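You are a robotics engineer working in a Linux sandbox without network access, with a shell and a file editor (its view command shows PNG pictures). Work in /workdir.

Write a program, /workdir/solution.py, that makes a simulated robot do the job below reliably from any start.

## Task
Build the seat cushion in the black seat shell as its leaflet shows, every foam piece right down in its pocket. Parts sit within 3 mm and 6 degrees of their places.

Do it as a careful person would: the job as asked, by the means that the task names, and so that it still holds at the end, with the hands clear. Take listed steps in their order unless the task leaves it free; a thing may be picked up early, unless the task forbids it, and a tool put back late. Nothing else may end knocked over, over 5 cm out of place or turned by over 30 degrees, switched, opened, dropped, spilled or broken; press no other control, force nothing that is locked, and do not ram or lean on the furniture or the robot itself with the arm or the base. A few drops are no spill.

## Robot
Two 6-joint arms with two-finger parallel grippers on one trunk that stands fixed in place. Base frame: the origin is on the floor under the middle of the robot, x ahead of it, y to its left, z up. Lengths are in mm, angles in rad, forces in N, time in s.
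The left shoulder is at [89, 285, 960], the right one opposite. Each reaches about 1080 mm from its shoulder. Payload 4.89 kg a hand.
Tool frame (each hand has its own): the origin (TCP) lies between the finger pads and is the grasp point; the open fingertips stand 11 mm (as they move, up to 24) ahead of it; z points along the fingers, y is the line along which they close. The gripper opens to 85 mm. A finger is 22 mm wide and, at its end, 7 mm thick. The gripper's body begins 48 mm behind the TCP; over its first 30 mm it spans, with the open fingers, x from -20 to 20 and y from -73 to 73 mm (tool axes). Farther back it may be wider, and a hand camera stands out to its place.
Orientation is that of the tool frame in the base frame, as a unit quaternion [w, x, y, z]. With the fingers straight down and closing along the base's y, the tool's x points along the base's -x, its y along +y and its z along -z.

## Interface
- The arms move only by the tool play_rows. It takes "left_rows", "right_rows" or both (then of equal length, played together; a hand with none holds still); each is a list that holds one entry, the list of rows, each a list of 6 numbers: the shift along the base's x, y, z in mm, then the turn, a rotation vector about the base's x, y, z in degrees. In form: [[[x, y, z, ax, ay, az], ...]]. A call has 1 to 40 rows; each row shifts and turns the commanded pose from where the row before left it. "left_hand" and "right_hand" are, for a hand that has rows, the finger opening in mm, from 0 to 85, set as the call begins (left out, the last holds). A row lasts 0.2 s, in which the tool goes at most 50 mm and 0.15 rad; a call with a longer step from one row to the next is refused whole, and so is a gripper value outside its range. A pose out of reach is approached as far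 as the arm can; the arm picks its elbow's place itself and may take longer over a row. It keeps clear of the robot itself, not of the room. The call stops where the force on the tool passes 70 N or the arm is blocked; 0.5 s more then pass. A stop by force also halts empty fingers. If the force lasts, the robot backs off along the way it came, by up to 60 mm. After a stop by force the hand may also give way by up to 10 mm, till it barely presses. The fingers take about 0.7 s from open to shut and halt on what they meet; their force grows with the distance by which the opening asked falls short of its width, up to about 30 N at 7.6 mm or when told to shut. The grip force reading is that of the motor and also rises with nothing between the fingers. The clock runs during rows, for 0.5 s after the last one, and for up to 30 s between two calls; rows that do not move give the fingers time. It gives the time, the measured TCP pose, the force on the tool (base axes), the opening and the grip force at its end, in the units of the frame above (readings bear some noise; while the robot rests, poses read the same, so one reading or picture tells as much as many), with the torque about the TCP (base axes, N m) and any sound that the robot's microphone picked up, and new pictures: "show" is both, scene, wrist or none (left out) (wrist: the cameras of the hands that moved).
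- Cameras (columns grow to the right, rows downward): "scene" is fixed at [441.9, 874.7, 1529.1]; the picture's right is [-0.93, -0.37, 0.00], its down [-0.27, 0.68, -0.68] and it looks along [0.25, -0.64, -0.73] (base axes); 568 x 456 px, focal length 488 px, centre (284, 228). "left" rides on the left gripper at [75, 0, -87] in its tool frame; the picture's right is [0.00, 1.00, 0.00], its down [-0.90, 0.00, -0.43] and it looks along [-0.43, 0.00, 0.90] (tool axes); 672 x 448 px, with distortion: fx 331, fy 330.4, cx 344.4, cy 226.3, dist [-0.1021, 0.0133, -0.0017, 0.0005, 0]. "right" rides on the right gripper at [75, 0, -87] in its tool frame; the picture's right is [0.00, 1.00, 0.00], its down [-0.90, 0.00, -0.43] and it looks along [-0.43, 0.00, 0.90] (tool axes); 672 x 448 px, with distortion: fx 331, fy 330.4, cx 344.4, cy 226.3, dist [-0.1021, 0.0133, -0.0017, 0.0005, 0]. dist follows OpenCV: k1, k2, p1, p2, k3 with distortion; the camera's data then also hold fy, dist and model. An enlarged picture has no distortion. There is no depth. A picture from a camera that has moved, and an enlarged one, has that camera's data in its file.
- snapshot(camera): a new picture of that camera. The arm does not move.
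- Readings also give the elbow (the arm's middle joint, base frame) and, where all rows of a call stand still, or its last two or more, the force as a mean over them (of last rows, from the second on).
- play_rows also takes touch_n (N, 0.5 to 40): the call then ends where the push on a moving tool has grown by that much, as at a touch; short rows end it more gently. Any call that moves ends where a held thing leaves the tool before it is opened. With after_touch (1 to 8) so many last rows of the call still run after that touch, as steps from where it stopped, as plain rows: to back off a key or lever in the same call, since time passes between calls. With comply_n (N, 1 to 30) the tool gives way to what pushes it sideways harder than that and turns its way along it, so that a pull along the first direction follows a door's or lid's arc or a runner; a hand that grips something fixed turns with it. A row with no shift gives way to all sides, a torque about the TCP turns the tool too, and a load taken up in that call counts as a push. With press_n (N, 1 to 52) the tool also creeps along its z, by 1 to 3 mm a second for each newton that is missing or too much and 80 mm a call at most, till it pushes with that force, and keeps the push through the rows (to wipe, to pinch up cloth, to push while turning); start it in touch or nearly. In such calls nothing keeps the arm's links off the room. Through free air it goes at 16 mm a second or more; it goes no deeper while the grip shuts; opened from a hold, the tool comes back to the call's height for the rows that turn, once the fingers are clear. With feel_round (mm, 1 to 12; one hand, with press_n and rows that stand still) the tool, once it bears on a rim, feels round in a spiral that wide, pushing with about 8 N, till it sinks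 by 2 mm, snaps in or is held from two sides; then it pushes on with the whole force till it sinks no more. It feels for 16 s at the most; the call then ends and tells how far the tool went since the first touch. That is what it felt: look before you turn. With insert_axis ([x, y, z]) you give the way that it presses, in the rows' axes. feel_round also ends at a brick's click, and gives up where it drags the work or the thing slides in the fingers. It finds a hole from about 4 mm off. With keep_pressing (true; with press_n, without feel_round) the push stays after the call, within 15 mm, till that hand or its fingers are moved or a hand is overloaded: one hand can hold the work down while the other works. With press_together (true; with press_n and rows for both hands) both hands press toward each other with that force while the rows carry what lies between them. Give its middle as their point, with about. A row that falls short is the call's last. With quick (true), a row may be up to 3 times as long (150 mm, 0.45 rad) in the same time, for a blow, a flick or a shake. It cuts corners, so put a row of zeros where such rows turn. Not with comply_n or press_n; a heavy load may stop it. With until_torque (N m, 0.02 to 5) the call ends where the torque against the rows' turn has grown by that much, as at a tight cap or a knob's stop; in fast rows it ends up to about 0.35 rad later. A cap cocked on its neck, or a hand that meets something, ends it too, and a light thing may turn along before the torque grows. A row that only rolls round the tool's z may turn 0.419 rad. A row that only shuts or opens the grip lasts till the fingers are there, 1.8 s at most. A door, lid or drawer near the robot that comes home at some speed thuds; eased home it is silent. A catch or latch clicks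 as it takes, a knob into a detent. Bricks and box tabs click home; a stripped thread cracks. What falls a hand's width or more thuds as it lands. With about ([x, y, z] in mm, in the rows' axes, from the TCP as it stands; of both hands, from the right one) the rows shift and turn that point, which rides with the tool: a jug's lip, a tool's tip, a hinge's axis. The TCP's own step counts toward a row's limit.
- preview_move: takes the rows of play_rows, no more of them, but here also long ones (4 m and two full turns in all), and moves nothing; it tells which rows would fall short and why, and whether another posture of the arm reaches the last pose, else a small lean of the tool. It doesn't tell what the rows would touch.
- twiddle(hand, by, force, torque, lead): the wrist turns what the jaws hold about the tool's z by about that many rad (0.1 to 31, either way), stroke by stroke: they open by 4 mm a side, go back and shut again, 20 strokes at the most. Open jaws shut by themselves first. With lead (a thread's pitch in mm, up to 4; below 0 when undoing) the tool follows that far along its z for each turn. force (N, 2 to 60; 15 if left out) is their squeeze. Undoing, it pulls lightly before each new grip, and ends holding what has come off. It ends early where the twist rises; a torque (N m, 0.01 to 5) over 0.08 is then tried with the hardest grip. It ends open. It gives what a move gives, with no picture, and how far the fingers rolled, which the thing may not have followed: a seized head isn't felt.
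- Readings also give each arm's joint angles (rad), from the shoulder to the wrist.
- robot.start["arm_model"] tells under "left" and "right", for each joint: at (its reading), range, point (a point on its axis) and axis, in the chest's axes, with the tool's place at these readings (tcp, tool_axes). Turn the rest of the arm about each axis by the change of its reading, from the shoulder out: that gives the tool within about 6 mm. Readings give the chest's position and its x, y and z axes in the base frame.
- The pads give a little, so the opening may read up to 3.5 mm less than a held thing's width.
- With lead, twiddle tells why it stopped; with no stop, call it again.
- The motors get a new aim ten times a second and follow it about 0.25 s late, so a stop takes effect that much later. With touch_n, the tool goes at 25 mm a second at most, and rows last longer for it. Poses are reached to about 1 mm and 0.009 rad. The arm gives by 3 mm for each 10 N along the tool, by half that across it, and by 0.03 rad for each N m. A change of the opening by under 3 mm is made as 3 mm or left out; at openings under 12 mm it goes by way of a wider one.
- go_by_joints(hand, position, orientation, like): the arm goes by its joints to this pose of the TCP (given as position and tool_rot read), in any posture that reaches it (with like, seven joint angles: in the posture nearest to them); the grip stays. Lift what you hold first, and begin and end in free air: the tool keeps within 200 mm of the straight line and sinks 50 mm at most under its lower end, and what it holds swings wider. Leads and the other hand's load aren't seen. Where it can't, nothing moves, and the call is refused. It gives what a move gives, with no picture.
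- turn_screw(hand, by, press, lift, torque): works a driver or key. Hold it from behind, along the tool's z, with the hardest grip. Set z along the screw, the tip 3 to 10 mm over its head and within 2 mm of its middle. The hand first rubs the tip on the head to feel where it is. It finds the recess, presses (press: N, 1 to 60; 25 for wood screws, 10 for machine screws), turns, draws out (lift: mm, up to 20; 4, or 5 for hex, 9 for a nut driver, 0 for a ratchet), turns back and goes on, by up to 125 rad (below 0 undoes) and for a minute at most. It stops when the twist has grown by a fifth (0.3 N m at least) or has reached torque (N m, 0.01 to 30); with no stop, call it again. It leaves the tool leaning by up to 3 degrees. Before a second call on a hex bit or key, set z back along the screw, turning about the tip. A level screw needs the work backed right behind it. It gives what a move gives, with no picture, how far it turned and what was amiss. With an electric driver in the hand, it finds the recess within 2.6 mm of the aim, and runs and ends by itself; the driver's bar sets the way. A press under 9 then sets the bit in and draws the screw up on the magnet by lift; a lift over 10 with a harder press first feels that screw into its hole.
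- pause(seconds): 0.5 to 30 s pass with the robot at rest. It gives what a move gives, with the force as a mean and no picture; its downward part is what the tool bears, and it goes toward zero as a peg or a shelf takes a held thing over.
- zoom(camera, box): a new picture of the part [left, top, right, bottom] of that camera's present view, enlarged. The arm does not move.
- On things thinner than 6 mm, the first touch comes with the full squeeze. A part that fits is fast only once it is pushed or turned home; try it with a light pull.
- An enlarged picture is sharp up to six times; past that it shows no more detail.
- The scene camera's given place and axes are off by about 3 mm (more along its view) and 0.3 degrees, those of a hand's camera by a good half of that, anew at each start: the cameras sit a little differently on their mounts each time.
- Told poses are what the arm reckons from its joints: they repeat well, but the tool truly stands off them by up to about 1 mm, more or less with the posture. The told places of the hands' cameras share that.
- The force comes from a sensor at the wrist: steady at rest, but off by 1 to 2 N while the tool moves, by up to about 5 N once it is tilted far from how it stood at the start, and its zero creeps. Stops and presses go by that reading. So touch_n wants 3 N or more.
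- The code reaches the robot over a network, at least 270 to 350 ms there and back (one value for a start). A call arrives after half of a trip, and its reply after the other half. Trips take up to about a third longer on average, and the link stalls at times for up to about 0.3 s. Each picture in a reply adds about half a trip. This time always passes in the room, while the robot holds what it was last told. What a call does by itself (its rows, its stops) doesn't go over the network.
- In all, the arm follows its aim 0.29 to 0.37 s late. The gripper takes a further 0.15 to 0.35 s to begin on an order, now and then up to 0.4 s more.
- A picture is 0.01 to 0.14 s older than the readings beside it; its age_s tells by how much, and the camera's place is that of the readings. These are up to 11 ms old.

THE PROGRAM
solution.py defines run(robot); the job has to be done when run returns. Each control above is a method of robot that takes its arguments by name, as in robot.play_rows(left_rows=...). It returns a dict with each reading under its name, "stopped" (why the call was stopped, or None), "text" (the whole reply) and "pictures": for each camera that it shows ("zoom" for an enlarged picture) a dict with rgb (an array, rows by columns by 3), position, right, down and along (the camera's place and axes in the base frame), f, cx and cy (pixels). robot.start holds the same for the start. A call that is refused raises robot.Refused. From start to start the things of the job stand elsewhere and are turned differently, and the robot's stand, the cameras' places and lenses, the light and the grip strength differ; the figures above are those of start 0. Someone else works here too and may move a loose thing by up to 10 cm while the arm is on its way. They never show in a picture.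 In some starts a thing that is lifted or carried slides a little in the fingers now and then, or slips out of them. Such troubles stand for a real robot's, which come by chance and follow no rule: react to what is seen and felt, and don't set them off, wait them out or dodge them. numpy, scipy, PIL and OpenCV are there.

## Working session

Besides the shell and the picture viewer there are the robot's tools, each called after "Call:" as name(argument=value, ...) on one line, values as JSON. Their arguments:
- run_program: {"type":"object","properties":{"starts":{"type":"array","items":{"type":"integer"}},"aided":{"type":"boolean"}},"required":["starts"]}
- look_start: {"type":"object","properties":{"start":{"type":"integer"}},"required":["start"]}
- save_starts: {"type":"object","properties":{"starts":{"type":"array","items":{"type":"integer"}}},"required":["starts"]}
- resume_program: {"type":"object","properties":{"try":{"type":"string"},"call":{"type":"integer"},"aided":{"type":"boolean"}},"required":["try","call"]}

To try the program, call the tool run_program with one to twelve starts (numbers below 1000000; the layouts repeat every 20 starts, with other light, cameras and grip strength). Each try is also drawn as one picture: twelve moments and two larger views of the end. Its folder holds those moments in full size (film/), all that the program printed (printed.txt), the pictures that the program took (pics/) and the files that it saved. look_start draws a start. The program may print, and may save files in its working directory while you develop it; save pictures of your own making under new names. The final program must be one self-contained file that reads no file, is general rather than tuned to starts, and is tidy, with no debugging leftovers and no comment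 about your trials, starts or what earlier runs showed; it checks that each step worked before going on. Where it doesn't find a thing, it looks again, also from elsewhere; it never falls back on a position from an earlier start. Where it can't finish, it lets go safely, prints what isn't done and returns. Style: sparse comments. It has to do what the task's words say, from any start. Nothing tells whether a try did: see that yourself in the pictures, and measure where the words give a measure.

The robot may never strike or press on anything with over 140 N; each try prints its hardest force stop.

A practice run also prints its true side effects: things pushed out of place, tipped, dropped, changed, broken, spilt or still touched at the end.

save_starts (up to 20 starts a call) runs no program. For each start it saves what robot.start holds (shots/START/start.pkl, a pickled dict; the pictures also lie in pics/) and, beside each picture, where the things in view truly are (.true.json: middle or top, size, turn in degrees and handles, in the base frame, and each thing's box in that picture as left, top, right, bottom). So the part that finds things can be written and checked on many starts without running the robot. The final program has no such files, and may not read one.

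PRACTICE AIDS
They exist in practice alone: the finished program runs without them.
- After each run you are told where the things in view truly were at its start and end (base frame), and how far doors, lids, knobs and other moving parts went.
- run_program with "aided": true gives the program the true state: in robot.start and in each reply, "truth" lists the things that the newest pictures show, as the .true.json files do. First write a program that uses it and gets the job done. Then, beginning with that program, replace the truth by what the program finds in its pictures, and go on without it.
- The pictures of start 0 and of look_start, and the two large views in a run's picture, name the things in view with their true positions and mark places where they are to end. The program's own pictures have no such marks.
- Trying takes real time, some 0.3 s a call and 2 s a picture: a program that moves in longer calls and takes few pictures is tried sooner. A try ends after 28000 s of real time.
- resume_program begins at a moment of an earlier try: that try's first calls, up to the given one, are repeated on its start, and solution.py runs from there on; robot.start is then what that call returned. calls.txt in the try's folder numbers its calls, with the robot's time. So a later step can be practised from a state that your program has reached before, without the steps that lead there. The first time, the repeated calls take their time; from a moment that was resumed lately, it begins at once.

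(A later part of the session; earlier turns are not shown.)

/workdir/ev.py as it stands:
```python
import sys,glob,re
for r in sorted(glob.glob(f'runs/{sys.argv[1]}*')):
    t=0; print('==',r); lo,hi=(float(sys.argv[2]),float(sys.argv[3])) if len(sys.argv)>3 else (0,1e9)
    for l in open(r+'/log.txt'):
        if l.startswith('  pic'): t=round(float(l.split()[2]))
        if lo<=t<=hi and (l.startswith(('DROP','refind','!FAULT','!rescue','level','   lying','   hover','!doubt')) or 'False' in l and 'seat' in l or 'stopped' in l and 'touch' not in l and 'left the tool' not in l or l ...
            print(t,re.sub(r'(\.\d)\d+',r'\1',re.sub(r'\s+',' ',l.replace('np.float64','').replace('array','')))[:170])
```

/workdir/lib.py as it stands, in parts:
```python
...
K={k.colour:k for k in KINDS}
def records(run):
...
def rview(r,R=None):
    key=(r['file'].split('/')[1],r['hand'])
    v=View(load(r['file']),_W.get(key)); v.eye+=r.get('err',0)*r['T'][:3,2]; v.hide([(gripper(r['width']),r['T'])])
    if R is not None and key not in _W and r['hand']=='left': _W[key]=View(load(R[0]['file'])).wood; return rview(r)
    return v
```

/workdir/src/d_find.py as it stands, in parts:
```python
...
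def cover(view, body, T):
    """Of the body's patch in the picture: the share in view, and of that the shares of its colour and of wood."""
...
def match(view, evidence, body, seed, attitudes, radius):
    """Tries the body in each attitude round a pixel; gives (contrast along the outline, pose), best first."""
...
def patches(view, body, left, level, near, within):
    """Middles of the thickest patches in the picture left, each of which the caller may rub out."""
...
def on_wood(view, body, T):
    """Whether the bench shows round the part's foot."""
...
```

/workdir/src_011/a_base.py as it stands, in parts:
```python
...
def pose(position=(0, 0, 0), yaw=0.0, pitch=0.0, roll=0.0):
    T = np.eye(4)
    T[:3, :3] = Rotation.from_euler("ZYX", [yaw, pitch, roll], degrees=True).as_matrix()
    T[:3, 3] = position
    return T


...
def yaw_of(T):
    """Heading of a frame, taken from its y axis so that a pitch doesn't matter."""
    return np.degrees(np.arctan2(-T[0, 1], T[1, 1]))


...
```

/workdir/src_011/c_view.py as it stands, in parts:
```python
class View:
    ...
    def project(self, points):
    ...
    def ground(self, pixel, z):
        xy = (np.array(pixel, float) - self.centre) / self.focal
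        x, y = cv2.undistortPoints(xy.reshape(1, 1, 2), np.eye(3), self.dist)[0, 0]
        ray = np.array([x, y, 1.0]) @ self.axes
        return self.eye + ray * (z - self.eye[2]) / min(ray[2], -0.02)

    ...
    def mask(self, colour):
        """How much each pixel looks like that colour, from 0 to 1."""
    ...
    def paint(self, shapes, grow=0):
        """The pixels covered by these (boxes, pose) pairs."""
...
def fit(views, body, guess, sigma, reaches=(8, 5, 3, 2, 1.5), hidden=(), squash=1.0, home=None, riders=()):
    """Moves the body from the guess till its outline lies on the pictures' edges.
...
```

Call:
run_program(starts=[200,201,202,203,204,205,206,207,208,209,210,211])

```text
start 200: the program ran to its end; ended at 710 s after 261 calls; force stops 0; side effects: none; picture: runs/016_start200/film.png
truly, at the start (base frame, mm): black seat shell middle [720.0, 219.0, 748.0], turned -90.0 degrees; green foam cell middle [579.0, 442.0, 768.0], turned 43.0 degrees; blue foam cell middle [698.0, 553.0, 765.0], turned 170.0 degrees; green foam cell middle [904.0, 1.0, 768.0], turned -21.0 degrees; green foam cell middle [904.0, 358.0, 768.0], turned -102.0 degrees; green foam cell middle [716.0, -84.0, 768.0], turned 178.0 degrees; yellow foam cell middle [693.0, 443.0, 762.0], turned 85.0 degrees; blue foam cell middle [903.0, 246.0, 765.0], turned 42.0 degrees; green foam cell middle [931.0, 87.0, 768.0], turned -134.0 degrees; blue foam cell middle [591.0, 550.0, 765.0], turned -41.0 degrees; yellow foam cell middle [892.0, -100.0, 762.0], turned 150.0 degrees; yellow foam cell middle [875.0, 574.0, 762.0], turned 1.0 degrees; blue foam cell middle [848.0, 490.0, 765.0], turned -135.0 degrees; grey hip guide middle [646.0, -144.0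, 781.0], turned -164.0 degrees; grey hip guide middle [807.0, -11.0, 781.0], turned -176.0 degrees; orange knee pommel middle [701.0, 6.0, 782.0], turned 41.0 degrees
truly, at the end (base frame, mm): black seat shell middle [720.0, 219.0, 748.0], turned -90.0 degrees; green foam cell middle [682.0, 306.0, 774.0], turned 0.0 degrees; blue foam cell middle [798.0, 307.0, 771.0], turned -180.0 degrees; green foam cell middle [682.0, 190.0, 774.0], turned 0.0 degrees; green foam cell middle [740.0, 132.0, 774.0], turned -90.0 degrees; green foam cell middle [740.0, 306.0, 774.0], turned -180.0 degrees; yellow foam cell middle [798.0, 248.0, 768.0], turned 90.0 degrees; blue foam cell middle [798.0, 132.0, 771.0], turned 0.0 degrees; green foam cell middle [683.0, 132.0, 774.0], turned -90.0 degrees; blue foam cell middle [682.0, 248.0, 771.0], turned 0.0 degrees; yellow foam cell middle [741.0, 248.0, 768.0], turned -180.0 degrees; yellow foam cell middle [799.0, 190.0, 768.0], turned 0.0 degrees; blue foam cell middle [741.0, 190.0, 771.0], turned -180.0 degrees; grey hip guide middle [769.0, 351.0, 787.0], turned -90.0 degrees; grey hip guide middle [769.0, 88.0, 787.0], turned -90.0 degrees; orange knee pommel middle [632.0, 219.0, 788.0], turned -90.0 degrees

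start 201: the program ran to its end; ended at 616 s after 227 calls; force stops 0; side effects: none; picture: runs/016_start201/film.png
truly, at the start (base frame, mm): black seat shell middle [579.0, 160.0, 748.0], turned -90.0 degrees; green foam cell middle [555.0, 376.0, 768.0], turned 83.0 degrees; blue foam cell middle [562.0, 451.0, 765.0], turned -86.0 degrees; green foam cell middle [664.0, -146.0, 768.0], turned -102.0 degrees; green foam cell middle [644.0, 426.0, 768.0], turned 107.0 degrees; green foam cell middle [660.0, -44.0, 768.0], turned 158.0 degrees; yellow foam cell middle [461.0, 423.0, 762.0], turned 38.0 degrees; blue foam cell middle [466.0, 537.0, 765.0], turned -44.0 degrees; green foam cell middle [778.0, 74.0, 768.0], turned -155.0 degrees; blue foam cell middle [565.0, 546.0, 765.0], turned -161.0 degrees; yellow foam cell middle [768.0, -38.0, 762.0], turned -29.0 degrees; yellow foam cell middle [769.0, 207.0, 762.0], turned -6.0 degrees; blue foam cell middle [735.0, 528.0, 765.0], turned -18.0 degrees; grey hip guide middle [417.0, 90.0, 781.0], turned 14.0 degrees; grey hip guide middle [542.0, -115.0, 781.0], turned -86.0 degrees; orange knee pommel middle [867.0, -199.0, 782.0], turned 0.0 degrees
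truly, at the end (base frame, mm): black seat shell middle [579.0, 160.0, 748.0], turned -90.0 degrees; green foam cell middle [542.0, 131.0, 774.0], turned 90.0 degrees; blue foam cell middle [658.0, 247.0, 771.0], turned -90.0 degrees; green foam cell middle [542.0, 247.0, 774.0], turned -90.0 degrees; green foam cell middle [542.0, 73.0, 774.0], turned 90.0 degrees; green foam cell middle [600.0, 247.0, 774.0], turned -180.0 degrees; yellow foam cell middle [600.0, 189.0, 768.0], turned 0.0 degrees; blue foam cell middle [542.0, 189.0, 771.0], turned 0.0 degrees; green foam cell middle [600.0, 73.0, 774.0], turned 180.0 degrees; blue foam cell middle [658.0, 73.0, 771.0], turned 180.0 degrees; yellow foam cell middle [658.0, 131.0, 768.0], turned 0.0 degrees; yellow foam cell middle [658.0, 189.0, 768.0], turned 0.0 degrees; blue foam cell middle [600.0, 131.0, 771.0], turned 0.0 degrees; grey hip guide middle [629.0, 29.0, 787.0], turned 90.0 degrees; grey hip guide middle [629.0, 291.0, 787.0], turned -90.0 degrees; orange knee pommel middle [491.0, 160.0, 788.0], turned 90.0 degrees

start 202: the program ran to its end; ended at 623 s after 232 calls; force stops 0; side effects: none; picture: runs/016_start202/film.png
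truly, at the start (base frame, mm): black seat shell middle [579.0, 160.0, 748.0], turned -90.0 degrees; green foam cell middle [509.0, 356.0, 768.0], turned -80.0 degrees; blue foam cell middle [502.0, 547.0, 765.0], turned 104.0 degrees; green foam cell middle [703.0, -81.0, 768.0], turned 95.0 degrees; green foam cell middle [550.0, 444.0, 768.0], turned 54.0 degrees; green foam cell middle [419.0, 148.0, 768.0], turned -82.0 degrees; yellow foam cell middle [597.0, 361.0, 762.0], turned 7.0 degrees; blue foam cell middle [748.0, 127.0, 765.0], turned -113.0 degrees; green foam cell middle [601.0, -87.0, 768.0], turned -81.0 degrees; blue foam cell middle [448.0, 445.0, 765.0], turned -151.0 degrees; yellow foam cell middle [462.0, -39.0, 762.0], turned -174.0 degrees; yellow foam cell middle [714.0, 511.0, 762.0], turned 27.0 degrees; blue foam cell middle [730.0, 410.0, 765.0], turned -13.0 degrees; grey hip guide middle [516.0, -178.0, 781.0], turned -33.0 degrees; grey hip guide middle [839.0, -112.0, 781.0], turned -167.0 degrees; orange knee pommel middle [706.0, -158.0, 782.0], turned -150.0 degrees
truly, at the end (base frame, mm): black seat shell middle [579.0, 160.0, 748.0], turned -90.0 degrees; green foam cell middle [542.0, 247.0, 774.0], turned -90.0 degrees; blue foam cell middle [542.0, 189.0, 771.0], turned 90.0 degrees; green foam cell middle [542.0, 73.0, 774.0], turned 180.0 degrees; green foam cell middle [542.0, 131.0, 774.0], turned 90.0 degrees; green foam cell middle [600.0, 73.0, 774.0], turned -90.0 degrees; yellow foam cell middle [658.0, 131.0, 768.0], turned 0.0 degrees; blue foam cell middle [658.0, 73.0, 771.0], turned -90.0 degrees; green foam cell middle [601.0, 247.0, 774.0], turned -90.0 degrees; blue foam cell middle [658.0, 247.0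, 771.0], turned -180.0 degrees; yellow foam cell middle [601.0, 189.0, 768.0], turned -180.0 degrees; yellow foam cell middle [658.0, 189.0, 768.0], turned 0.0 degrees; blue foam cell middle [600.0, 131.0, 771.0], turned 0.0 degrees; grey hip guide middle [629.0, 291.0, 787.0], turned -90.0 degrees; grey hip guide middle [629.0, 29.0, 787.0], turned -90.0 degrees; orange knee pommel middle [491.0, 160.0, 788.0], turned -90.0 degrees

start 203: the program ran to its end; ended at 911 s after 322 calls; force stops 0; side effects: none; picture: runs/016_start203/film.png
truly, at the start (base frame, mm): black seat shell middle [729.0, 160.0, 748.0], turned -90.0 degrees; green foam cell middle [598.0, 444.0, 768.0], turned 14.0 degrees; blue foam cell middle [917.0, 285.0, 765.0], turned -33.0 degrees; green foam cell middle [933.0, 136.0, 768.0], turned -160.0 degrees; green foam cell middle [886.0, 393.0, 768.0], turned -8.0 degrees; green foam cell middle [584.0, -33.0, 768.0], turned -178.0 degrees; yellow foam cell middle [777.0, 410.0, 762.0], turned 129.0 degrees; blue foam cell middle [685.0, 400.0, 765.0], turned 143.0 degrees; green foam cell middle [1004.0, -111.0, 768.0], turned 2.0 degrees; blue foam cell middle [934.0, 508.0, 765.0], turned -118.0 degrees; yellow foam cell middle [681.0, -60.0, 762.0], turned 81.0 degrees; yellow foam cell middle [679.0, 503.0, 762.0], turned -106.0 degrees; blue foam cell middle [850.0, 545.0, 765.0], turned 79.0 degrees; grey hip guide middle [636.0, -206.0, 781.0], turned -75.0 degrees; grey hip guide middle [821.0, -59.0, 781.0], turned 58.0 degrees; orange knee pommel middle [804.0, -207.0, 782.0], turned 111.0 degrees
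truly, at the end (base frame, mm): black seat shell middle [674.0, 187.0, 748.0], turned -91.0 degrees; green foam cell middle [694.0, 100.0, 774.0], turned -1.0 degrees; blue foam cell middle [752.0, 99.0, 771.0], turned -1.0 degrees; green foam cell middle [637.0, 159.0, 774.0], turned 179.0 degrees; green foam cell middle [638.0, 275.0, 774.0], turned 0.0 degrees; green foam cell middle [696.0, 275.0, 774.0], turned 179.0 degrees; yellow foam cell middle [696.0, 216.0, 768.0], turned 89.0 degrees; blue foam cell middle [754.0, 274.0, 771.0], turned 179.0 degrees; green foam cell middle [637.0, 101.0, 774.0], turned -1.0 degrees; blue foam cell middle [638.0, 217.0, 771.0], turned -90.0 degrees; yellow foam cell middle [753.0, 157.0, 768.0], turned 90.0 degrees; yellow foam cell middle [754.0, 216.0, 768.0], turned -91.0 degrees; blue foam cell middle [695.0, 158.0, 771.0], turned 90.0 degrees; grey hip guide middle [723.0, 55.0, 787.0], turned -91.0 degrees; grey hip guide middle [726.0, 318.0, 787.0], turned 89.0 degrees; orange knee pommel middle [587.0, 189.0, 788.0], turned -91.0 degrees
truly, parts that move: white spares box right side turns from 90 (shut) to 0 (open) degrees: 0 at the start, 0 to 0 on the way, 0 at the end

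start 204: the program ran to its end; ended at 626 s after 230 calls; force stops 0; side effects: none; picture: runs/016_start204/film.png
truly, at the start (base frame, mm): black seat shell middle [445.0, 97.0, 748.0], turned -97.0 degrees; green foam cell middle [364.0, 375.0, 768.0], turned -39.0 degrees; blue foam cell middle [658.0, 225.0, 765.0], turned 173.0 degrees; green foam cell middle [524.0, -270.0, 768.0], turned -17.0 degrees; green foam cell middle [658.0, 329.0, 768.0], turned -97.0 degrees; green foam cell middle [625.0, -128.0, 768.0], turned 107.0 degrees; yellow foam cell middle [476.0, 312.0, 762.0], turned -60.0 degrees; blue foam cell middle [632.0, 135.0, 765.0], turned 145.0 degrees; green foam cell middle [628.0, 55.0, 768.0], turned -93.0 degrees; blue foam cell middle [492.0, 412.0, 765.0], turned 171.0 degrees; yellow foam cell middle [689.0, -277.0, 762.0], turned -111.0 degrees; yellow foam cell middle [580.0, 421.0, 762.0], turned 167.0 degrees; blue foam cell middle [516.0, 494.0, 765.0], turned 179.0 degrees; grey hip guide middle [425.0, -131.0, 781.0], turned 64.0 degrees; grey hip guide middle [439.0, -246.0, 781.0], turned 157.0 degrees; orange knee pommel middle [531.0, -185.0, 782.0], turned -138.0 degrees
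truly, at the end (base frame, mm): black seat shell middle [445.0, 97.0, 748.0], turned -97.0 degrees; green foam cell middle [405.0, 73.0, 774.0], turned -7.0 degrees; blue foam cell middle [412.0, 131.0, 771.0], turned 173.0 degrees; green foam cell middle [399.0, 15.0, 774.0], turned -97.0 degrees; green foam cell middle [419.0, 188.0, 774.0], turned -97.0 degrees; green foam cell middle [456.0, 8.0, 774.0], turned 83.0 degrees; yellow foam cell middle [528.0, 116.0, 768.0], turned -97.0 degrees; blue foam cell middle [514.0, 1.0, 771.0], turned 173.0 degrees; green foam cell middle [477.0, 181.0, 774.0], turned -97.0 degrees; blue foam cell middle [535.0, 174.0, 771.0], turned 173.0 degrees; yellow foam cell middle [470.0, 123.0, 768.0], turned -97.0 degrees; yellow foam cell middle [521.0, 59.0, 768.0], turned 173.0 degrees; blue foam cell middle [463.0, 66.0, 771.0], turned 173.0 degrees; grey hip guide middle [511.0, 222.0, 787.0], turned 83.0 degrees; grey hip guide middle [479.0, -39.0, 787.0], turned 83.0 degrees; orange knee pommel middle [358.0, 108.0, 788.0], turned -97.0 degrees
truly, parts that move: white spares box inner wall turns from 90 (shut) to 0 (open) degrees: -0 at the start, -0 to -0 on the way, -0 at the end

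start 205: the program ran to its end; ended at 626 s after 234 calls; force stops 0; side effects: none; picture: runs/016_start205/film.png
truly, at the start (base frame, mm): black seat shell middle [471.0, 111.0, 748.0], turned -89.0 degrees; green foam cell middle [340.0, 335.0, 768.0], turned 32.0 degrees; blue foam cell middle [540.0, 381.0, 765.0], turned -61.0 degrees; green foam cell middle [567.0, -111.0, 768.0], turned -18.0 degrees; green foam cell middle [673.0, 490.0, 768.0], turned 47.0 degrees; green foam cell middle [361.0, -148.0, 768.0], turned -105.0 degrees; yellow foam cell middle [651.0, 141.0, 762.0], turned -145.0 degrees; blue foam cell middle [432.0, 372.0, 765.0], turned -126.0 degrees; green foam cell middle [803.0, -179.0, 768.0], turned -1.0 degrees; blue foam cell middle [346.0, 487.0, 765.0], turned -153.0 degrees; yellow foam cell middle [530.0, -266.0, 762.0], turned 81.0 degrees; yellow foam cell middle [533.0, 511.0, 762.0], turned 141.0 degrees; blue foam cell middle [629.0, 376.0, 765.0], turned 17.0 degrees; grey hip guide middle [318.0, 17.0, 781.0], turned -176.0 degrees; grey hip guide middle [595.0, -182.0, 781.0], turned -80.0 degrees; orange knee pommel middle [361.0, -269.0, 782.0], turned 142.0 degrees
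truly, at the end (base frame, mm): black seat shell middle [471.0, 111.0, 748.0], turned -89.0 degrees; green foam cell middle [493.0, 24.0, 774.0], turned 1.0 degrees; blue foam cell middle [551.0, 26.0, 771.0], turned -89.0 degrees; green foam cell middle [432.0, 198.0, 774.0], turned -89.0 degrees; green foam cell middle [434.0, 82.0, 774.0], turned 91.0 degrees; green foam cell middle [490.0, 199.0, 774.0], turned -89.0 degrees; yellow foam cell middle [549.0, 141.0, 768.0], turned -179.0 degrees; blue foam cell middle [548.0, 200.0, 771.0], turned -89.0 degrees; green foam cell middle [435.0, 24.0, 774.0], turned 1.0 degrees; blue foam cell middle [434.0, 140.0, 771.0], turned -179.0 degrees; yellow foam cell middle [551.0, 84.0, 768.0], turned 91.0 degrees; yellow foam cell middle [492.0, 141.0, 768.0], turned -179.0 degrees; blue foam cell middle [492.0, 83.0, 771.0], turned 0.0 degrees; grey hip guide middle [522.0, -19.0, 787.0], turned -89.0 degrees; grey hip guide middle [518.0, 244.0, 787.0], turned -89.0 degrees; orange knee pommel middle [383.0, 110.0, 788.0], turned 91.0 degrees

start 206: the program ran to its end; ended at 618 s after 231 calls; force stops 0; side effects: none; picture: runs/016_start206/film.png
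truly, at the start (base frame, mm): black seat shell middle [511.0, 113.0, 748.0], turned -91.0 degrees; green foam cell middle [402.0, 490.0, 768.0], turned 137.0 degrees; blue foam cell middle [549.0, 316.0, 765.0], turned -98.0 degrees; green foam cell middle [525.0, -96.0, 768.0], turned -112.0 degrees; green foam cell middle [622.0, 357.0, 768.0], turned -92.0 degrees; green foam cell middle [321.0, -59.0, 768.0], turned -96.0 degrees; yellow foam cell middle [483.0, 473.0, 762.0], turned 93.0 degrees; blue foam cell middle [356.0, 360.0, 765.0], turned 71.0 degrees; green foam cell middle [383.0, -170.0, 768.0], turned -168.0 degrees; blue foam cell middle [351.0, 247.0, 765.0], turned 92.0 degrees; yellow foam cell middle [628.0, -153.0, 762.0], turned -71.0 degrees; yellow foam cell middle [327.0, 70.0, 762.0], turned -163.0 degrees; blue foam cell middle [589.0, 495.0, 765.0], turned -55.0 degrees; grey hip guide middle [627.0, -269.0, 781.0], turned -131.0 degrees; grey hip guide middle [476.0, -207.0, 781.0], turned 170.0 degrees; orange knee pommel middle [738.0, -232.0, 782.0], turned -73.0 degrees
truly, at the end (base frame, mm): black seat shell middle [511.0, 113.0, 748.0], turned -91.0 degrees; green foam cell middle [472.0, 27.0, 774.0], turned 179.0 degrees; blue foam cell middle [587.0, 24.0, 771.0], turned -91.0 degrees; green foam cell middle [533.0, 200.0, 774.0], turned -91.0 degrees; green foam cell middle [473.0, 85.0, 774.0], turned -91.0 degrees; green foam cell middle [530.0, 25.0, 774.0], turned -91.0 degrees; yellow foam cell middle [533.0, 142.0, 768.0], turned 89.0 degrees; blue foam cell middle [531.0, 84.0, 771.0], turned 88.0 degrees; green foam cell middle [476.0, 201.0, 774.0], turned 179.0 degrees; blue foam cell middle [591.0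, 199.0, 771.0], turned 89.0 degrees; yellow foam cell middle [589.0, 82.0, 768.0], turned -91.0 degrees; yellow foam cell middle [591.0, 140.0, 768.0], turned 178.0 degrees; blue foam cell middle [474.0, 143.0, 771.0], turned -91.0 degrees; grey hip guide middle [563.0, 243.0, 787.0], turned -91.0 degrees; grey hip guide middle [557.0, -20.0, 787.0], turned 89.0 degrees; orange knee pommel middle [423.0, 115.0, 788.0], turned 89.0 degrees

start 207: the program ran to its end; ended at 814 s after 279 calls; force stops 0; side effects: none; picture: runs/016_start207/film.png
truly, at the start (base frame, mm): black seat shell middle [711.0, 183.0, 748.0], turned -173.0 degrees; green foam cell middle [602.0, 419.0, 768.0], turned -140.0 degrees; blue foam cell middle [749.0, 545.0, 765.0], turned -86.0 degrees; green foam cell middle [616.0, -18.0, 768.0], turned -103.0 degrees; green foam cell middle [845.0, 369.0, 768.0], turned -170.0 degrees; green foam cell middle [523.0, -16.0, 768.0], turned 131.0 degrees; yellow foam cell middle [719.0, 465.0, 762.0], turned 141.0 degrees; blue foam cell middle [527.0, 557.0, 765.0], turned 38.0 degrees; green foam cell middle [712.0, -36.0, 768.0], turned -61.0 degrees; blue foam cell middle [627.0, 522.0, 765.0], turned 18.0 degrees; yellow foam cell middle [749.0, -164.0, 762.0], turned -25.0 degrees; yellow foam cell middle [884.0, 553.0, 762.0], turned 125.0 degrees; blue foam cell middle [884.0, 469.0, 765.0], turned -106.0 degrees; grey hip guide middle [563.0, -90.0, 781.0], turned -90.0 degrees; grey hip guide middle [571.0, -160.0, 781.0], turned 74.0 degrees; orange knee pommel middle [838.0, -59.0, 782.0], turned -112.0 degrees
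truly, at the end (base frame, mm): black seat shell middle [767.0, 179.0, 748.0], turned -172.0 degrees; green foam cell middle [733.0, 212.0, 774.0], turned -172.0 degrees; blue foam cell middle [741.0, 155.0, 771.0], turned -82.0 degrees; green foam cell middle [676.0, 204.0, 774.0], turned -172.0 degrees; green foam cell middle [848.0, 228.0, 774.0], turned -172.0 degrees; green foam cell middle [683.0, 147.0, 774.0], turned -172.0 degrees; yellow foam cell middle [807.0, 105.0, 768.0], turned -172.0 degrees; blue foam cell middle [791.0, 220.0, 771.0], turned 9.0 degrees; green foam cell middle [856.0, 171.0, 774.0], turned -82.0 degrees; blue foam cell middle [864.0, 113.0, 771.0], turned 9.0 degrees; yellow foam cell middle [799.0, 162.0, 768.0], turned 8.0 degrees; yellow foam cell middle [750.0, 97.0, 768.0], turned 98.0 degrees; blue foam cell middle [691.0, 89.0, 771.0], turned -81.0 degrees; grey hip guide middle [904.0, 148.0, 787.0], turned -172.0 degrees; grey hip guide middle [571.0, -160.0, 781.0], turned 74.0 degrees; orange knee pommel middle [838.0, -59.0, 782.0], turned -112.0 degrees
Not done: no hip guide was found. Not in their pockets: hip guide, knee pommel.

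start 208: the program ran to its end; ended at 659 s after 242 calls; force stops 0; side effects: none; picture: runs/016_start208/film.png
truly, at the start (base frame, mm): black seat shell middle [726.0, 156.0, 748.0], turned -97.0 degrees; green foam cell middle [551.0, 53.0, 768.0], turned -79.0 degrees; blue foam cell middle [533.0, 272.0, 765.0], turned -139.0 degrees; green foam cell middle [536.0, -49.0, 768.0], turned -148.0 degrees; green foam cell middle [863.0, 528.0, 768.0], turned 14.0 degrees; green foam cell middle [828.0, -192.0, 768.0], turned 86.0 degrees; yellow foam cell middle [835.0, 402.0, 762.0], turned 62.0 degrees; blue foam cell middle [622.0, 453.0, 765.0], turned 107.0 degrees; green foam cell middle [659.0, -192.0, 768.0], turned 91.0 degrees; blue foam cell middle [556.0, 541.0, 765.0], turned -35.0 degrees; yellow foam cell middle [522.0, 175.0, 762.0], turned 149.0 degrees; yellow foam cell middle [742.0, 387.0, 762.0], turned -96.0 degrees; blue foam cell middle [769.0, 542.0, 765.0], turned 142.0 degrees; grey hip guide middle [744.0, -124.0, 781.0], turned -157.0 degrees; grey hip guide middle [562.0, -162.0, 781.0], turned 63.0 degrees; orange knee pommel middle [905.0, -157.0, 782.0], turned 172.0 degrees
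truly, at the end (base frame, mm): black seat shell middle [726.0, 156.0, 748.0], turned -97.0 degrees; green foam cell middle [757.0, 240.0, 774.0], turned -97.0 degrees; blue foam cell middle [743.0, 125.0, 771.0], turned 173.0 degrees; green foam cell middle [736.0, 67.0, 774.0], turned 173.0 degrees; green foam cell middle [685.0, 132.0, 774.0], turned -7.0 degrees; green foam cell middle [679.0, 74.0, 774.0], turned 83.0 degrees; yellow foam cell middle [801.0, 118.0, 768.0], turned 83.0 degrees; blue foam cell middle [794.0, 60.0, 771.0], turned 83.0 degrees; green foam cell middle [700.0, 248.0, 774.0], turned 83.0 degrees; blue foam cell middle [815.0, 233.0, 771.0], turned -6.0 degrees; yellow foam cell middle [751.0, 182.0, 768.0], turned 173.0 degrees; yellow foam cell middle [807.0, 176.0, 768.0], turned -97.0 degrees; blue foam cell middle [692.0, 189.0, 771.0], turned 174.0 degrees; grey hip guide middle [760.0, 20.0, 787.0], turned -97.0 degrees; grey hip guide middle [791.0, 281.0, 787.0], turned 83.0 degrees; orange knee pommel middle [640.0, 166.0, 788.0], turned -97.0 degrees

start 209: the program ran to its end; ended at 672 s after 246 calls; force stops 0; side effects: none; picture: runs/016_start209/film.png
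truly, at the start (base frame, mm): black seat shell middle [626.0, 177.0, 748.0], turned -89.0 degrees; green foam cell middle [491.0, 387.0, 768.0], turned 180.0 degrees; blue foam cell middle [677.0, 507.0, 765.0], turned 35.0 degrees; green foam cell middle [825.0, -82.0, 768.0], turned 36.0 degrees; green foam cell middle [508.0, 538.0, 768.0], turned -157.0 degrees; green foam cell middle [489.0, -32.0, 768.0], turned 155.0 degrees; yellow foam cell middle [466.0, 307.0, 762.0], turned 4.0 degrees; blue foam cell middle [803.0, 276.0, 765.0], turned -139.0 degrees; green foam cell middle [824.0, 138.0, 768.0], turned -69.0 degrees; blue foam cell middle [567.0, 396.0, 765.0], turned 70.0 degrees; yellow foam cell middle [606.0, -100.0, 762.0], turned -99.0 degrees; yellow foam cell middle [718.0, 416.0, 762.0], turned 119.0 degrees; blue foam cell middle [815.0, 474.0, 765.0], turned -121.0 degrees; grey hip guide middle [838.0, -219.0, 781.0], turned -54.0 degrees; grey hip guide middle [692.0, -173.0, 781.0], turned 92.0 degrees; orange knee pommel middle [720.0, -82.0, 782.0], turned 94.0 degrees
truly, at the end (base frame, mm): black seat shell middle [626.0, 177.0, 748.0], turned -89.0 degrees; green foam cell middle [648.0, 90.0, 774.0], turned -179.0 degrees; blue foam cell middle [647.0, 149.0, 771.0], turned 1.0 degrees; green foam cell middle [590.0, 90.0, 774.0], turned 1.0 degrees; green foam cell middle [589.0, 148.0, 774.0], turned -179.0 degrees; green foam cell middle [587.0, 264.0, 774.0], turned -179.0 degrees; yellow foam cell middle [704.0, 208.0, 768.0], turned 2.0 degrees; blue foam cell middle [706.0, 91.0, 771.0], turned -179.0 degrees; green foam cell middle [645.0, 265.0, 774.0], turned -89.0 degrees; blue foam cell middle [703.0, 266.0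, 771.0], turned 91.0 degrees; yellow foam cell middle [646.0, 207.0, 768.0], turned -89.0 degrees; yellow foam cell middle [706.0, 149.0, 768.0], turned 91.0 degrees; blue foam cell middle [588.0, 206.0, 771.0], turned -89.0 degrees; grey hip guide middle [678.0, 47.0, 787.0], turned -89.0 degrees; grey hip guide middle [673.0, 309.0, 787.0], turned 91.0 degrees; orange knee pommel middle [538.0, 175.0, 788.0], turned 91.0 degrees

start 210: the program ran to its end; ended at 639 s after 230 calls; force stops 0; side effects: none; picture: runs/016_start210/film.png
truly, at the start (base frame, mm): black seat shell middle [479.0, 110.0, 748.0], turned -90.0 degrees; green foam cell middle [322.0, 212.0, 768.0], turned 81.0 degrees; blue foam cell middle [455.0, 333.0, 765.0], turned 177.0 degrees; green foam cell middle [760.0, -265.0, 768.0], turned 84.0 degrees; green foam cell middle [497.0, 416.0, 768.0], turned 102.0 degrees; green foam cell middle [399.0, -110.0, 768.0], turned -109.0 degrees; yellow foam cell middle [347.0, 384.0, 762.0], turned 112.0 degrees; blue foam cell middle [651.0, 240.0, 765.0], turned -58.0 degrees; green foam cell middle [625.0, -163.0, 768.0], turned -122.0 degrees; blue foam cell middle [347.0, 478.0, 765.0], turned -93.0 degrees; yellow foam cell middle [445.0, -249.0, 762.0], turned -32.0 degrees; yellow foam cell middle [607.0, 408.0, 762.0], turned 176.0 degrees; blue foam cell middle [646.0, 60.0, 765.0], turned 72.0 degrees; grey hip guide middle [332.0, -218.0, 781.0], turned 36.0 degrees; grey hip guide middle [536.0, -239.0, 781.0], turned -19.0 degrees; orange knee pommel middle [481.0, -116.0, 782.0], turned 154.0 degrees
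truly, at the end (base frame, mm): black seat shell middle [479.0, 110.0, 748.0], turned -90.0 degrees; green foam cell middle [500.0, 23.0, 774.0], turned 90.0 degrees; blue foam cell middle [558.0, 197.0, 771.0], turned -180.0 degrees; green foam cell middle [442.0, 23.0, 774.0], turned 90.0 degrees; green foam cell middle [442.0, 81.0, 774.0], turned 90.0 degrees; green foam cell middle [500.0, 197.0, 774.0], turned -90.0 degrees; yellow foam cell middle [558.0, 81.0, 768.0], turned 90.0 degrees; blue foam cell middle [442.0, 139.0, 771.0], turned -90.0 degrees; green foam cell middle [442.0, 197.0, 774.0], turned -90.0 degrees; blue foam cell middle [500.0, 81.0, 771.0], turned -90.0 degrees; yellow foam cell middle [500.0, 139.0, 768.0], turned 0.0 degrees; yellow foam cell middle [558.0, 139.0, 768.0], turned -180.0 degrees; blue foam cell middle [558.0, 23.0, 771.0], turned 90.0 degrees; grey hip guide middle [529.0, 241.0, 787.0], turned 90.0 degrees; grey hip guide middle [529.0, -21.0, 787.0], turned -90.0 degrees; orange knee pommel middle [391.0, 110.0, 788.0], turned -90.0 degrees

start 211: the program ran to its end; ended at 636 s after 233 calls; force stops 0; side effects: none; picture: runs/016_start211/film.png
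truly, at the start (base frame, mm): black seat shell middle [517.0, 205.0, 748.0], turned -90.0 degrees; green foam cell middle [388.0, 451.0, 768.0], turned -115.0 degrees; blue foam cell middle [485.0, 443.0, 765.0], turned -104.0 degrees; green foam cell middle [398.0, -127.0, 768.0], turned -130.0 degrees; green foam cell middle [643.0, 555.0, 768.0], turned 125.0 degrees; green foam cell middle [403.0, -22.0, 768.0], turned 28.0 degrees; yellow foam cell middle [585.0, 443.0, 762.0], turned 131.0 degrees; blue foam cell middle [680.0, 369.0, 765.0], turned -178.0 degrees; green foam cell middle [677.0, -107.0, 768.0], turned -65.0 degrees; blue foam cell middle [477.0, 581.0, 765.0], turned -35.0 degrees; yellow foam cell middle [774.0, -108.0, 762.0], turned -94.0 degrees; yellow foam cell middle [684.0, 440.0, 762.0], turned -95.0 degrees; blue foam cell middle [387.0, 537.0, 765.0], turned 56.0 degrees; grey hip guide middle [511.0, -53.0, 781.0], turned 58.0 degrees; grey hip guide middle [652.0, -1.0, 781.0], turned -61.0 degrees; orange knee pommel middle [706.0, 297.0, 782.0], turned -159.0 degrees
truly, at the end (base frame, mm): black seat shell middle [517.0, 205.0, 748.0], turned -90.0 degrees; green foam cell middle [479.0, 176.0, 774.0], turned -90.0 degrees; blue foam cell middle [596.0, 292.0, 771.0], turned -90.0 degrees; green foam cell middle [480.0, 292.0, 774.0], turned -90.0 degrees; green foam cell middle [479.0, 118.0, 774.0], turned 90.0 degrees; green foam cell middle [538.0, 292.0, 774.0], turned 0.0 degrees; yellow foam cell middle [596.0, 233.0, 768.0], turned 90.0 degrees; blue foam cell middle [480.0, 234.0, 771.0], turned -90.0 degrees; green foam cell middle [537.0, 118.0, 774.0], turned -91.0 degrees; blue foam cell middle [595.0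, 118.0, 771.0], turned 0.0 degrees; yellow foam cell middle [538.0, 234.0, 768.0], turned -90.0 degrees; yellow foam cell middle [596.0, 175.0, 768.0], turned -90.0 degrees; blue foam cell middle [538.0, 176.0, 771.0], turned 90.0 degrees; grey hip guide middle [567.0, 336.0, 787.0], turned 90.0 degrees; grey hip guide middle [566.0, 73.0, 787.0], turned -90.0 degrees; orange knee pommel middle [430.0, 205.0, 788.0], turned -90.0 degrees
```

```bash
cd /workdir; grep -n "loose\|^plan hip\|lying\|examine\|refind" runs/016_start207/log.txt | cut -c1-420 | tail -30; python ev.py 016 | grep -v "^==" | cut -c1-150 | head -70
```

```text
19:loose [('blue', [883.0, 469.0], 354), ('green', [844.0, 369.0], 398), ('orange', [837.0, -59.0], 408), ('yellow', [720.0, 466.0], 363), ('yellow', [748.0, -164.0], 382), ('yellow', [884.0, 553.0], 376), ('blue', [626.0, 522.0], 361), ('blue', [748.0, 545.0], 390), ('green', [522.0, -15.0], 398), ('green', [615.0, -17.0], 401), ('green', [601.0, 419.0], 346), ('green', [711.0, -36.0], 358), ('grey', [561.0, -98.0],
223:plan hip guide ('left', array([554.39, -91.65, 814.29,  -0.63,   0.  ]), True, np.float64(2.14))
239:plan hip guide None
254:loose [('grey', [570.0, -160.0], 275), ('orange', [838.0, -59.0], 458)] ['hip guide']
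255:!examine grey [965.99  29.43 765.71]
261:   lying grey [968.69  21.53 765.66] [951.98  27.59 770.03  94.66 108.84  69.48] lean 125.09 0.36 158 0.53
262:   lying grey [953.64  77.03 805.4 ] [939.92  33.54 857.47 -88.55 -60.73 -50.53] lean 102.21 0.14 73 0.54
263:!examine grey [964.67  68.05 772.89]
269:   lying grey [967.62  55.6  768.54] [965.67  90.46 746.33  37.75   7.26 -81.49] lean 35.15 0.25 95 0.47
270:   lying grey [933.21 248.13 794.67] [903.62 236.18 807.53  32.08  11.38 110.27] lean 28.88 0.12 48 0.62
271:!examine grey [955.61 275.94 833.2 ]
277:   lying grey [959.55 300.46 833.69] [908.04 316.64 878.98  61.43  27.97  51.85] lean 64.87 0.11 70 0.6
278:   lying grey [957.18 185.27 801.06] [ 902.3   199.08  842.5   -61.77   11.95 -104.7 ] lean 53.59 0.15 79 0.57
279:!examine grey [952.11  67.89 787.77]
285:   lying grey [967.01  40.49 765.92] [ 953.18   45.48  790.39 -119.23 -121.56  -47.11] lean 148.89 0.29 132 0.5
286:   lying grey [931.37 247.31 798.22] [ 931.14  235.76  895.5  -111.21 -125.08   17.45] lean 163.31 0.14 76 0.63
301:loose [('grey', [572.0, -160.0], 407), ('orange', [838.0, -59.0], 459)] ['hip guide']
302:!examine grey [965.42  33.57 766.06]
308:   lying grey [968.27  23.42 765.88] [953.51  30.36 766.97 -96.7   85.11 -31.52] lean 125.62 0.39 165 0.53
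309:   lying grey [911.68 216.13 828.24] [918.75 195.75 924.27 140.98 -96.15 -44.15] lean 150.75 0.19 88 0.68
310:!examine grey [965.31  75.48 773.62]
316:   lying grey [966.76  52.92 767.13] [975.9   79.41 728.34   3.59 -35.26  89.4 ] lean 31.84 0.25 92 0.49
317:   lying grey [932.84 252.5  800.77] [ 936.34  232.39  891.23 -122.94 -123.47   30.28] lean 160.04 0.14 82 0.64
318:!examine grey [961.96 320.16 821.31]
324:   lying grey [956.19 156.34 775.64] [910.46 171.49 828.25 -64.06  49.42 -79.57] lean 73.19 0.17 87 0.58
325:   lying grey [959.81 321.85 828.52] [ 977.68  297.68  911.01   84.31 -126.88  -52.77] lean 137.58 0.12 78 0.52
326:!examine grey [959.14 267.63 834.4 ]
332:   lying grey [950.08 272.   784.21] [898.01 259.51 830.43 -52.6   50.32 -70.6 ] lean 67.49 0.21 136 0.57
333:   lying grey [957.6  186.36 807.42] [ 948.85  168.17  867.51 -101.26  -17.71  -12.57] lean 102.49 0.13 68 0.56
8 level 740.6 740.7 [ 0.6 -0.1 0.3] 
707 !doubtful 0 
7 level 738.0 739.8 [-0.1 -0.3 1.4] 
613 !doubtful 0 
8 level 738.4 739.6 [-0.3 0.1 0.2] 
615  seat blue [-0.4 3.0 -0.5 3.8 0.1 -0.2] 0.9 41 False 
620 !doubtful 0 
7 level 737.1 751.5 [-0.2 0.2 0.3] 
20 level 737.4 740.6 [0.5 0.4 0.9] 
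719  lying grey [992.5 330.2 778.9] [992.4 308.3 758.1 -7.2 14.3 -82.0] lean 14.6 0.4 135 0.7 
719  lying grey [990.0 141.0 809.5] [946.2 151.8 833.7 -48.3 45.4 -77.8] lean 60.6 0.2 100 0.5 
736  lying grey [ 737.9 -395.9 835.9] [ 685.9 -375.0 877.4 -24.6 144.2 0.9] lean 146.3 0.1 134 0.7 
736  lying grey [ 744.9 -407.1 786.3] [ 729.0 -346.3 846.5 19.7 100.3 -133.1 ] lean 74.5 0.1 80 0.7 
749  lying grey [ 720.8 -383.5 840.7] [ 697.8 -379.2 922.1 -21.1 159.5 38.5] lean 149.4 0.2 148 0.7 
749  lying grey [ 763.3 -411.8 793.3] [ 724.5 -352.5 831.8 72.5 -19.0 23.2 ] lean 74.3 0.1 86 0.7 
762  lying grey [ 737.8 -409.2 791.1] [ 725.9 -346.5 839.0 22.6 89.6 -135.0] lean 67.9 0.1 92 0.7 
762  lying grey [ 755.2 -392.6 826.2] [ 732.5 -359.4 825.1 30.9 -18.4 9.1] lean 35.9 0.1 76 0.7 
909 !doubtful 0 
7 level 742.5 740.4 [0.2 0.2 0.3] 
619  seat blue [-0.7 3.5 -0.8 3.8 1.0 -0.0] 1.0 51 False 
619  seat blue [ 0.4 2.9 0.4 3.2 -0.3 0.3] 0.9 28 False 
623 !doubtful 0 
8 level 739.8 740.1 [-0.1 -0.7 1.1] 
620  seat blue [-0.7 3.1 -0.5 3.8 0.4 -0.1] 1.0 38 False 
620  seat blue [ 0.1 3.1 -0.5 3.8 0.2 -0.0] 1.0 39 False 
624 !doubtful 0 
7 level 737.7 740.3 [ 0.2 -0.1 0.4] 
615 !doubtful 0 
8 level 740.4 739.3 [0.2 0.7 0.4] 
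22 level 740.2 739.2 [0.3 0.1 0. ] 
647  lying grey [968.6 21.5 765.6] [951.9 27.5 770.0 94.6 108.8 69.4] lean 125.0 0.3 158 0.5 
647  lying grey [953.6 77.0 805.4 ] [939.9 33.5 857.4 -88.5 -60.7 -50.5] lean 102.2 0.1 73 0.5 
661  lying grey [967.6 55.6 768.5] [965.6 90.4 746.3 37.7 7.2 -81.4] lean 35.1 0.2 95 0.4 
661  lying grey [933.2 248.1 794.6] [903.6 236.1 807.5 32.0 11.3 110.2] lean 28.8 0.1 48 0.6 
676  lying grey [959.5 300.4 833.6] [908.0 316.6 878.9 61.4 27.9 51.8] lean 64.8 0.1 70 0.6 
676  lying grey [957.1 185.2 801.0] [ 902.3 199.0 842.5 -61.7 11.9 -104.7 ] lean 53.5 0.1 79 0.5 
690  lying grey [967.0 40.4 765.9] [ 953.1 45.4 790.3 -119.2 -121.5 -47.1] lean 148.8 0.2 132 0.5 
690  lying grey [931.3 247.3 798.2] [ 931.1 235.7 895.5 -111.2 -125.0 17.4] lean 163.3 0.1 76 0.6 
765  lying grey [968.2 23.4 765.8] [953.5 30.3 766.9 -96.7 85.1 -31.5] lean 125.6 0.3 165 0.5 
765  lying grey [911.6 216.1 828.2] [918.7 195.7 924.2 140.9 -96.1 -44.1] lean 150.7 0.1 88 0.6 
779  lying grey [966.7 52.9 767.1] [975.9 79.4 728.3 3.5 -35.2 89.4 ] lean 31.8 0.2 92 0.4 
779  lying grey [932.8 252.5 800.7] [ 936.3 232.3 891.2 -122.9 -123.4 30.2] lean 160.0 0.1 82 0.6 
794  lying grey [956.1 156.3 775.6] [910.4 171.4 828.2 -64.0 49.4 -79.5] lean 73.1 0.1 87 0.5 
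794  lying grey [959.8 321.8 828.5] [ 977.6 297.6 911.0 84.3 -126.8 -52.7] lean 137.5 0.1 78 0.5 
808  lying grey [950.0 272. 784.2] [898.0 259.5 830.4 -52.6 50.3 -70.6 ] lean 67.4 0.2 136 0.5 
808  lying grey [957.6 186.3 807.4] [ 948.8 168.1 867.5 -101.2 -17.7 -12.5] lean 102.4 0.1 68 0.5 
7 level 746.2 740.6 [-0.4 -0.7 1. ] 
173 DROPPED blue cell [690.5 286.1 892.4 6.7 -0.1 ] 
193  lying blue [595.6 299.5 765.7] [594.8 299.2 740.1 -0.1 0.5 158.8] lean 0.4 0.9 207 0.9 
193  lying grey [876.8 270.5 825.9 ] [876.0 255.6 821.0 4.1 16.7 71.1] lean 16.1 0.2 63 0.4 
193  lying grey [870.9 196.2 820.5] [859.8 216.4 815.7 37.8 29.1 86.6] lean 43.0 0.2 64 0.5 
656 !doubtful 0 
7 level 739.3 740.1 [-0.3 0.1 0.6] 
669 !doubtful 0 
7 level 740.3 740.4 [0. 0.4 0.5] 
632  seat blue [-0.7 3.4 -0.9 3.9 0.0 -0.1] 1.0 40 False 
636 !doubtful 0 
8 level 738.8 740.3 [-0.6 -0.1 1.2] 
97  lying yellow [583.0 443.1 763.7] [583.9 443.3 740.1 0.5 -0.2 -49.3] lean 0.5 0.9 259 0.9 
629  seat blue [ 0.5 3.4 -0.7 4.0 -0.2 0.4] 0.9 36 False 
633 !doubtful 0 
```

```bash
cd /workdir && grep -n "^loose" runs/016_start207/log.txt | head -1 | cut -c380-600; sed -n 223,254p runs/016_start207/log.txt | cut -c1-150; grep -n "^loose\|^plan hip\|^plan knee\|examine" runs/016_start203/log.txt | cut -c1-200 | tail -14; cat > t16.py <<'EOF'
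from lib import *
import sys
run='runs/'+sys.argv[1]; t0,t1=float(sys.argv[2]),float(sys.argv[3]); kind=K[sys.argv[4]]; at=np.array([float(sys.argv[5]),float(sys.argv[6]),740])
R=records(run)
for r in R:
    if t0<=r['t']<=t1 and r['who']=='observe':
        v=rview(r,R); known=[(K[c].boxes,r['shell']@p) for c,p in r['seated']]
        ev=v.mask(kind.colour)*v.open; left=ev*(1-v.paint(known,4)); out=[]
        att=[pose((0,0,740),y) for y in np.arange(0,360/kind.turns,12)]
        px=v.project(at+[0,0,40])
        for seed in patches(v,kind,left,740,r['shell'][:3,3],650):
            if np.hypot(*(v.ground(seed,780)-at)[:2])>90: continue
            s,T=match(v,ev,kind,seed,att,48)[0]
            res=fit([v],kind,T,(20,20,1.5,0,0,20),reaches=(10,7,5,3,2)); seen,filled,_=cover(v,kind,res.T)
            out.append(f'[s{s:.2f} {res.T[:2,3].round()} y{yaw_of(res.T):.0f} sh{res.share:.2f} seen{seen:.2f} f{filled:.2f} w{on_wood(v,kind,res.T)}]')
            if len(out)>1: break
        print(round(r['t']),r['file'][-13:],v.eye.round(),px.round(),*out)
EOF
python t16.py 016_start207 0 70 grey 571 -160;  python t16.py 016_start207 570 640 grey 571 -160
```

```text
0, -36.0], 358), ('grey', [561.0, -98.0], 443)] ['blue cell', 'hip guide']
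plan hip guide ('left', array([554.39, -91.65, 814.29,  -0.63,   0.  ]), True, np.float64(2.14))
  pic left 539.7 observe [554.39 -91.65 904.29  -0.63   0.  ]
  pic left 545.6 pick [563.41 -90.82 814.29  -0.33   0.  ]
   low [-1.12  0.01 -1.34  0.    0.   -0.17] 0.76 138
   shut 22.0 20.6
  pic left 557.4 insert [902.09 147.5  922.66 -82.1    0.  ]
   load [ 0.06  0.51 -0.38 -0.04  0.2   0.02] 0.89 110 w 22.0
   shell [-2.4  -0.71 -0.36 -0.11  0.03  0.04] 0.89 800 [0.13 0.08 0.22]
  pic left 563.4 insert [903.79 148.87 838.43 -82.08   0.2 ]
   load [0.29 0.7  0.35 0.11 0.16 0.03] 0.72 88 w 22.0
   shell [ 0.15  0.28 -0.13 -0.16  0.01  0.04] 0.84 580 [0.12 0.11 0.19]
   stopped: stopped in row 11 (left hand): touch [904.2  148.6  820.   -81.97  -0.09] 22.0 [1.1 0.2 0. ]
   depth [ 0.51 -0.25 -0.84  0.07 -0.25] [1.1 0.2 0. ]
  pic left 574.6 advance [904.2  148.6  910.   -81.97  -0.09]
   shell [-0.18 -0.24  0.2  -0.12 -0.03  0.  ] 0.86 933 [0.09 0.08 0.19]
   seat grey [-0.86  0.11 -0.57 -0.15  0.93 -0.03] 0.84 97 True
plan hip guide None
  pic left 578.6 observe [697.82 419.67 999.29   0.     0.  ]
  pic left 582.0 observe [897.82 419.67 999.29   0.     0.  ]
  pic left 585.5 observe [874.07 179.67 999.29   0.     0.  ]
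  pic left 588.9 observe [826.57  29.67 999.29   0.     0.  ]
  pic left 592.1 observe [697.82 -60.33 999.29   0.     0.  ]
  pic left 595.9 observe [637.82 179.67 999.29   0.     0.  ]
  pic left 598.9 observe [637.82 309.67 999.29   0.     0.  ]
  pic left 602.8 observe [797.82 559.67 999.29   0.     0.  ]
  pic left 606.0 observe [917.82 427.17 999.29   0.     0.  ]
  pic left 609.2 observe [797.82 309.67 999.29   0.     0.  ]
  pic left 613.0 observe [797.82  49.67 999.29   0.     0.  ]
  pic left 615.8 observe [812.82  55.92 999.29   0.     0.  ]
  pic right 624.7 observe [ 797.82 -220.33  999.29    0.      0.  ]
  pic right 628.7 observe [637.82  49.67 999.29   0.     0.  ]
loose [('grey', [570.0, -160.0], 275), ('orange', [838.0, -59.0], 458)] ['hip guide']
19:loose [('yellow', [778.0, 409.0], 417), ('blue', [850.0, 545.0], 389), ('blue', [934.0, 507.0], 414), ('blue', [917.0, 285.0], 409), ('green', [930.0, 138.0], 444), ('green', [1000.0, -108.0], 444)
230:plan hip guide ('right', array([818.21, -56.05, 815.69, -32.05,   0.  ]), False, np.float64(2.43))
239:plan hip guide ('left', array([676.6 , -61.17, 815.69,  -0.23,   0.  ]), True, np.float64(2.58))
255:plan hip guide None
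270:loose [('grey', [633.0, -203.0], 345), ('orange', [801.0, -205.0], 386)] ['hip guide']
271:!examine grey [998.75 166.81 781.62]
279:!examine grey [ 779.79 -396.61  768.48]
287:!examine grey [ 751.1  -393.96  769.15]
295:!examine grey [ 764.2  -388.57  783.11]
316:loose [('grey', [633.0, -204.0], 344), ('orange', [801.0, -205.0], 386)] []
317:plan hip guide ('right', array([ 633.19, -204.1 ,  815.69,   13.48,    0.  ]), True, np.float64(0.87))
333:plan knee pommel ('right', array([ 791.73, -202.3 ,  814.69,   26.64,    0.  ]), True, np.float64(2.42))
335:plan knee pommel ('right', array([ 800.2 , -205.75,  814.69,  -68.81,    0.  ]), True, np.float64(2.06))
41 /020_left.png [ 620.  418. 1085.] [-282.   36.]
45 /021_left.png [ 820.  418. 1084.] [-613. -361.]
49 /023_left.png [ 796.  178. 1085.] [-181. -292.]
52 /024_left.png [ 748.   28. 1085.] [  82. -179.]
56 /026_left.png [ 620.  -61. 1085.] [222.  11.] [s0.50 [ 570. -159.] y165 sh0.97 seen0.55 f0.99 wTrue] [s0.48 [561. -92.] y3 sh0.87 seen0.40 f1.00 wTrue]
60 /027_left.png [ 560.  179. 1085.] [ -5. 101.] [s0.63 [561. -97.] y-0 sh0.68 seen0.98 f0.99 wTrue] [s0.52 [561. -97.] y-0 sh0.68 seen0.98 f0.99 wTrue]
65 /029_left.png [553. 499. 959.] [-1802.  -598.]
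579 /258_left.png [ 622.  418. 1084.] [-282.   31.]
582 /259_left.png [ 822.  419. 1085.] [-617. -370.]
586 /260_left.png [ 798.  178. 1085.] [-186. -302.]
589 /261_left.png [ 749.   29. 1084.] [  79. -186.]
592 /263_left.png [ 621.  -61. 1084.] [222.   6.] [s0.49 [ 570. -159.] y164 sh1.00 seen0.51 f1.00 wTrue]
596 /264_left.png [ 561.  179. 1084.] [-4. 98.] [s0.44 [ 567. -168.] y164 sh0.79 seen0.30 f1.00 wTrue] [s0.35 [ 567. -168.] y164 sh0.79 seen0.30 f1.00 wTrue]
599 /265_left.png [ 561.  308. 1085.] [-114.  103.]
603 /266_left.png [ 722.  558. 1084.] [-595. -126.]
606 /267_left.png [ 842.  426. 1085.] [-684. -436.]
609 /268_left.png [ 722.  308. 1084.] [-273. -128.]
613 /269_left.png [ 721.   49. 1084.] [  69. -129.]
616 /270_left.png [ 736.   55. 1084.] [  52. -158.]
625 273_right.png [ 722. -221. 1087.] [ 427. -140.]
629 274_right.png [ 562.   49. 1088.] [115.  90.] [s0.67 [ 571. -163.] y169 sh0.52 seen1.00 f0.99 wTrue] [s0.50 [ 571. -163.] y169 sh0.52 seen1.00 f0.99 wTrue]
639 /276_left.png [ 798.  159. 1024.] [-384. -484.]
```

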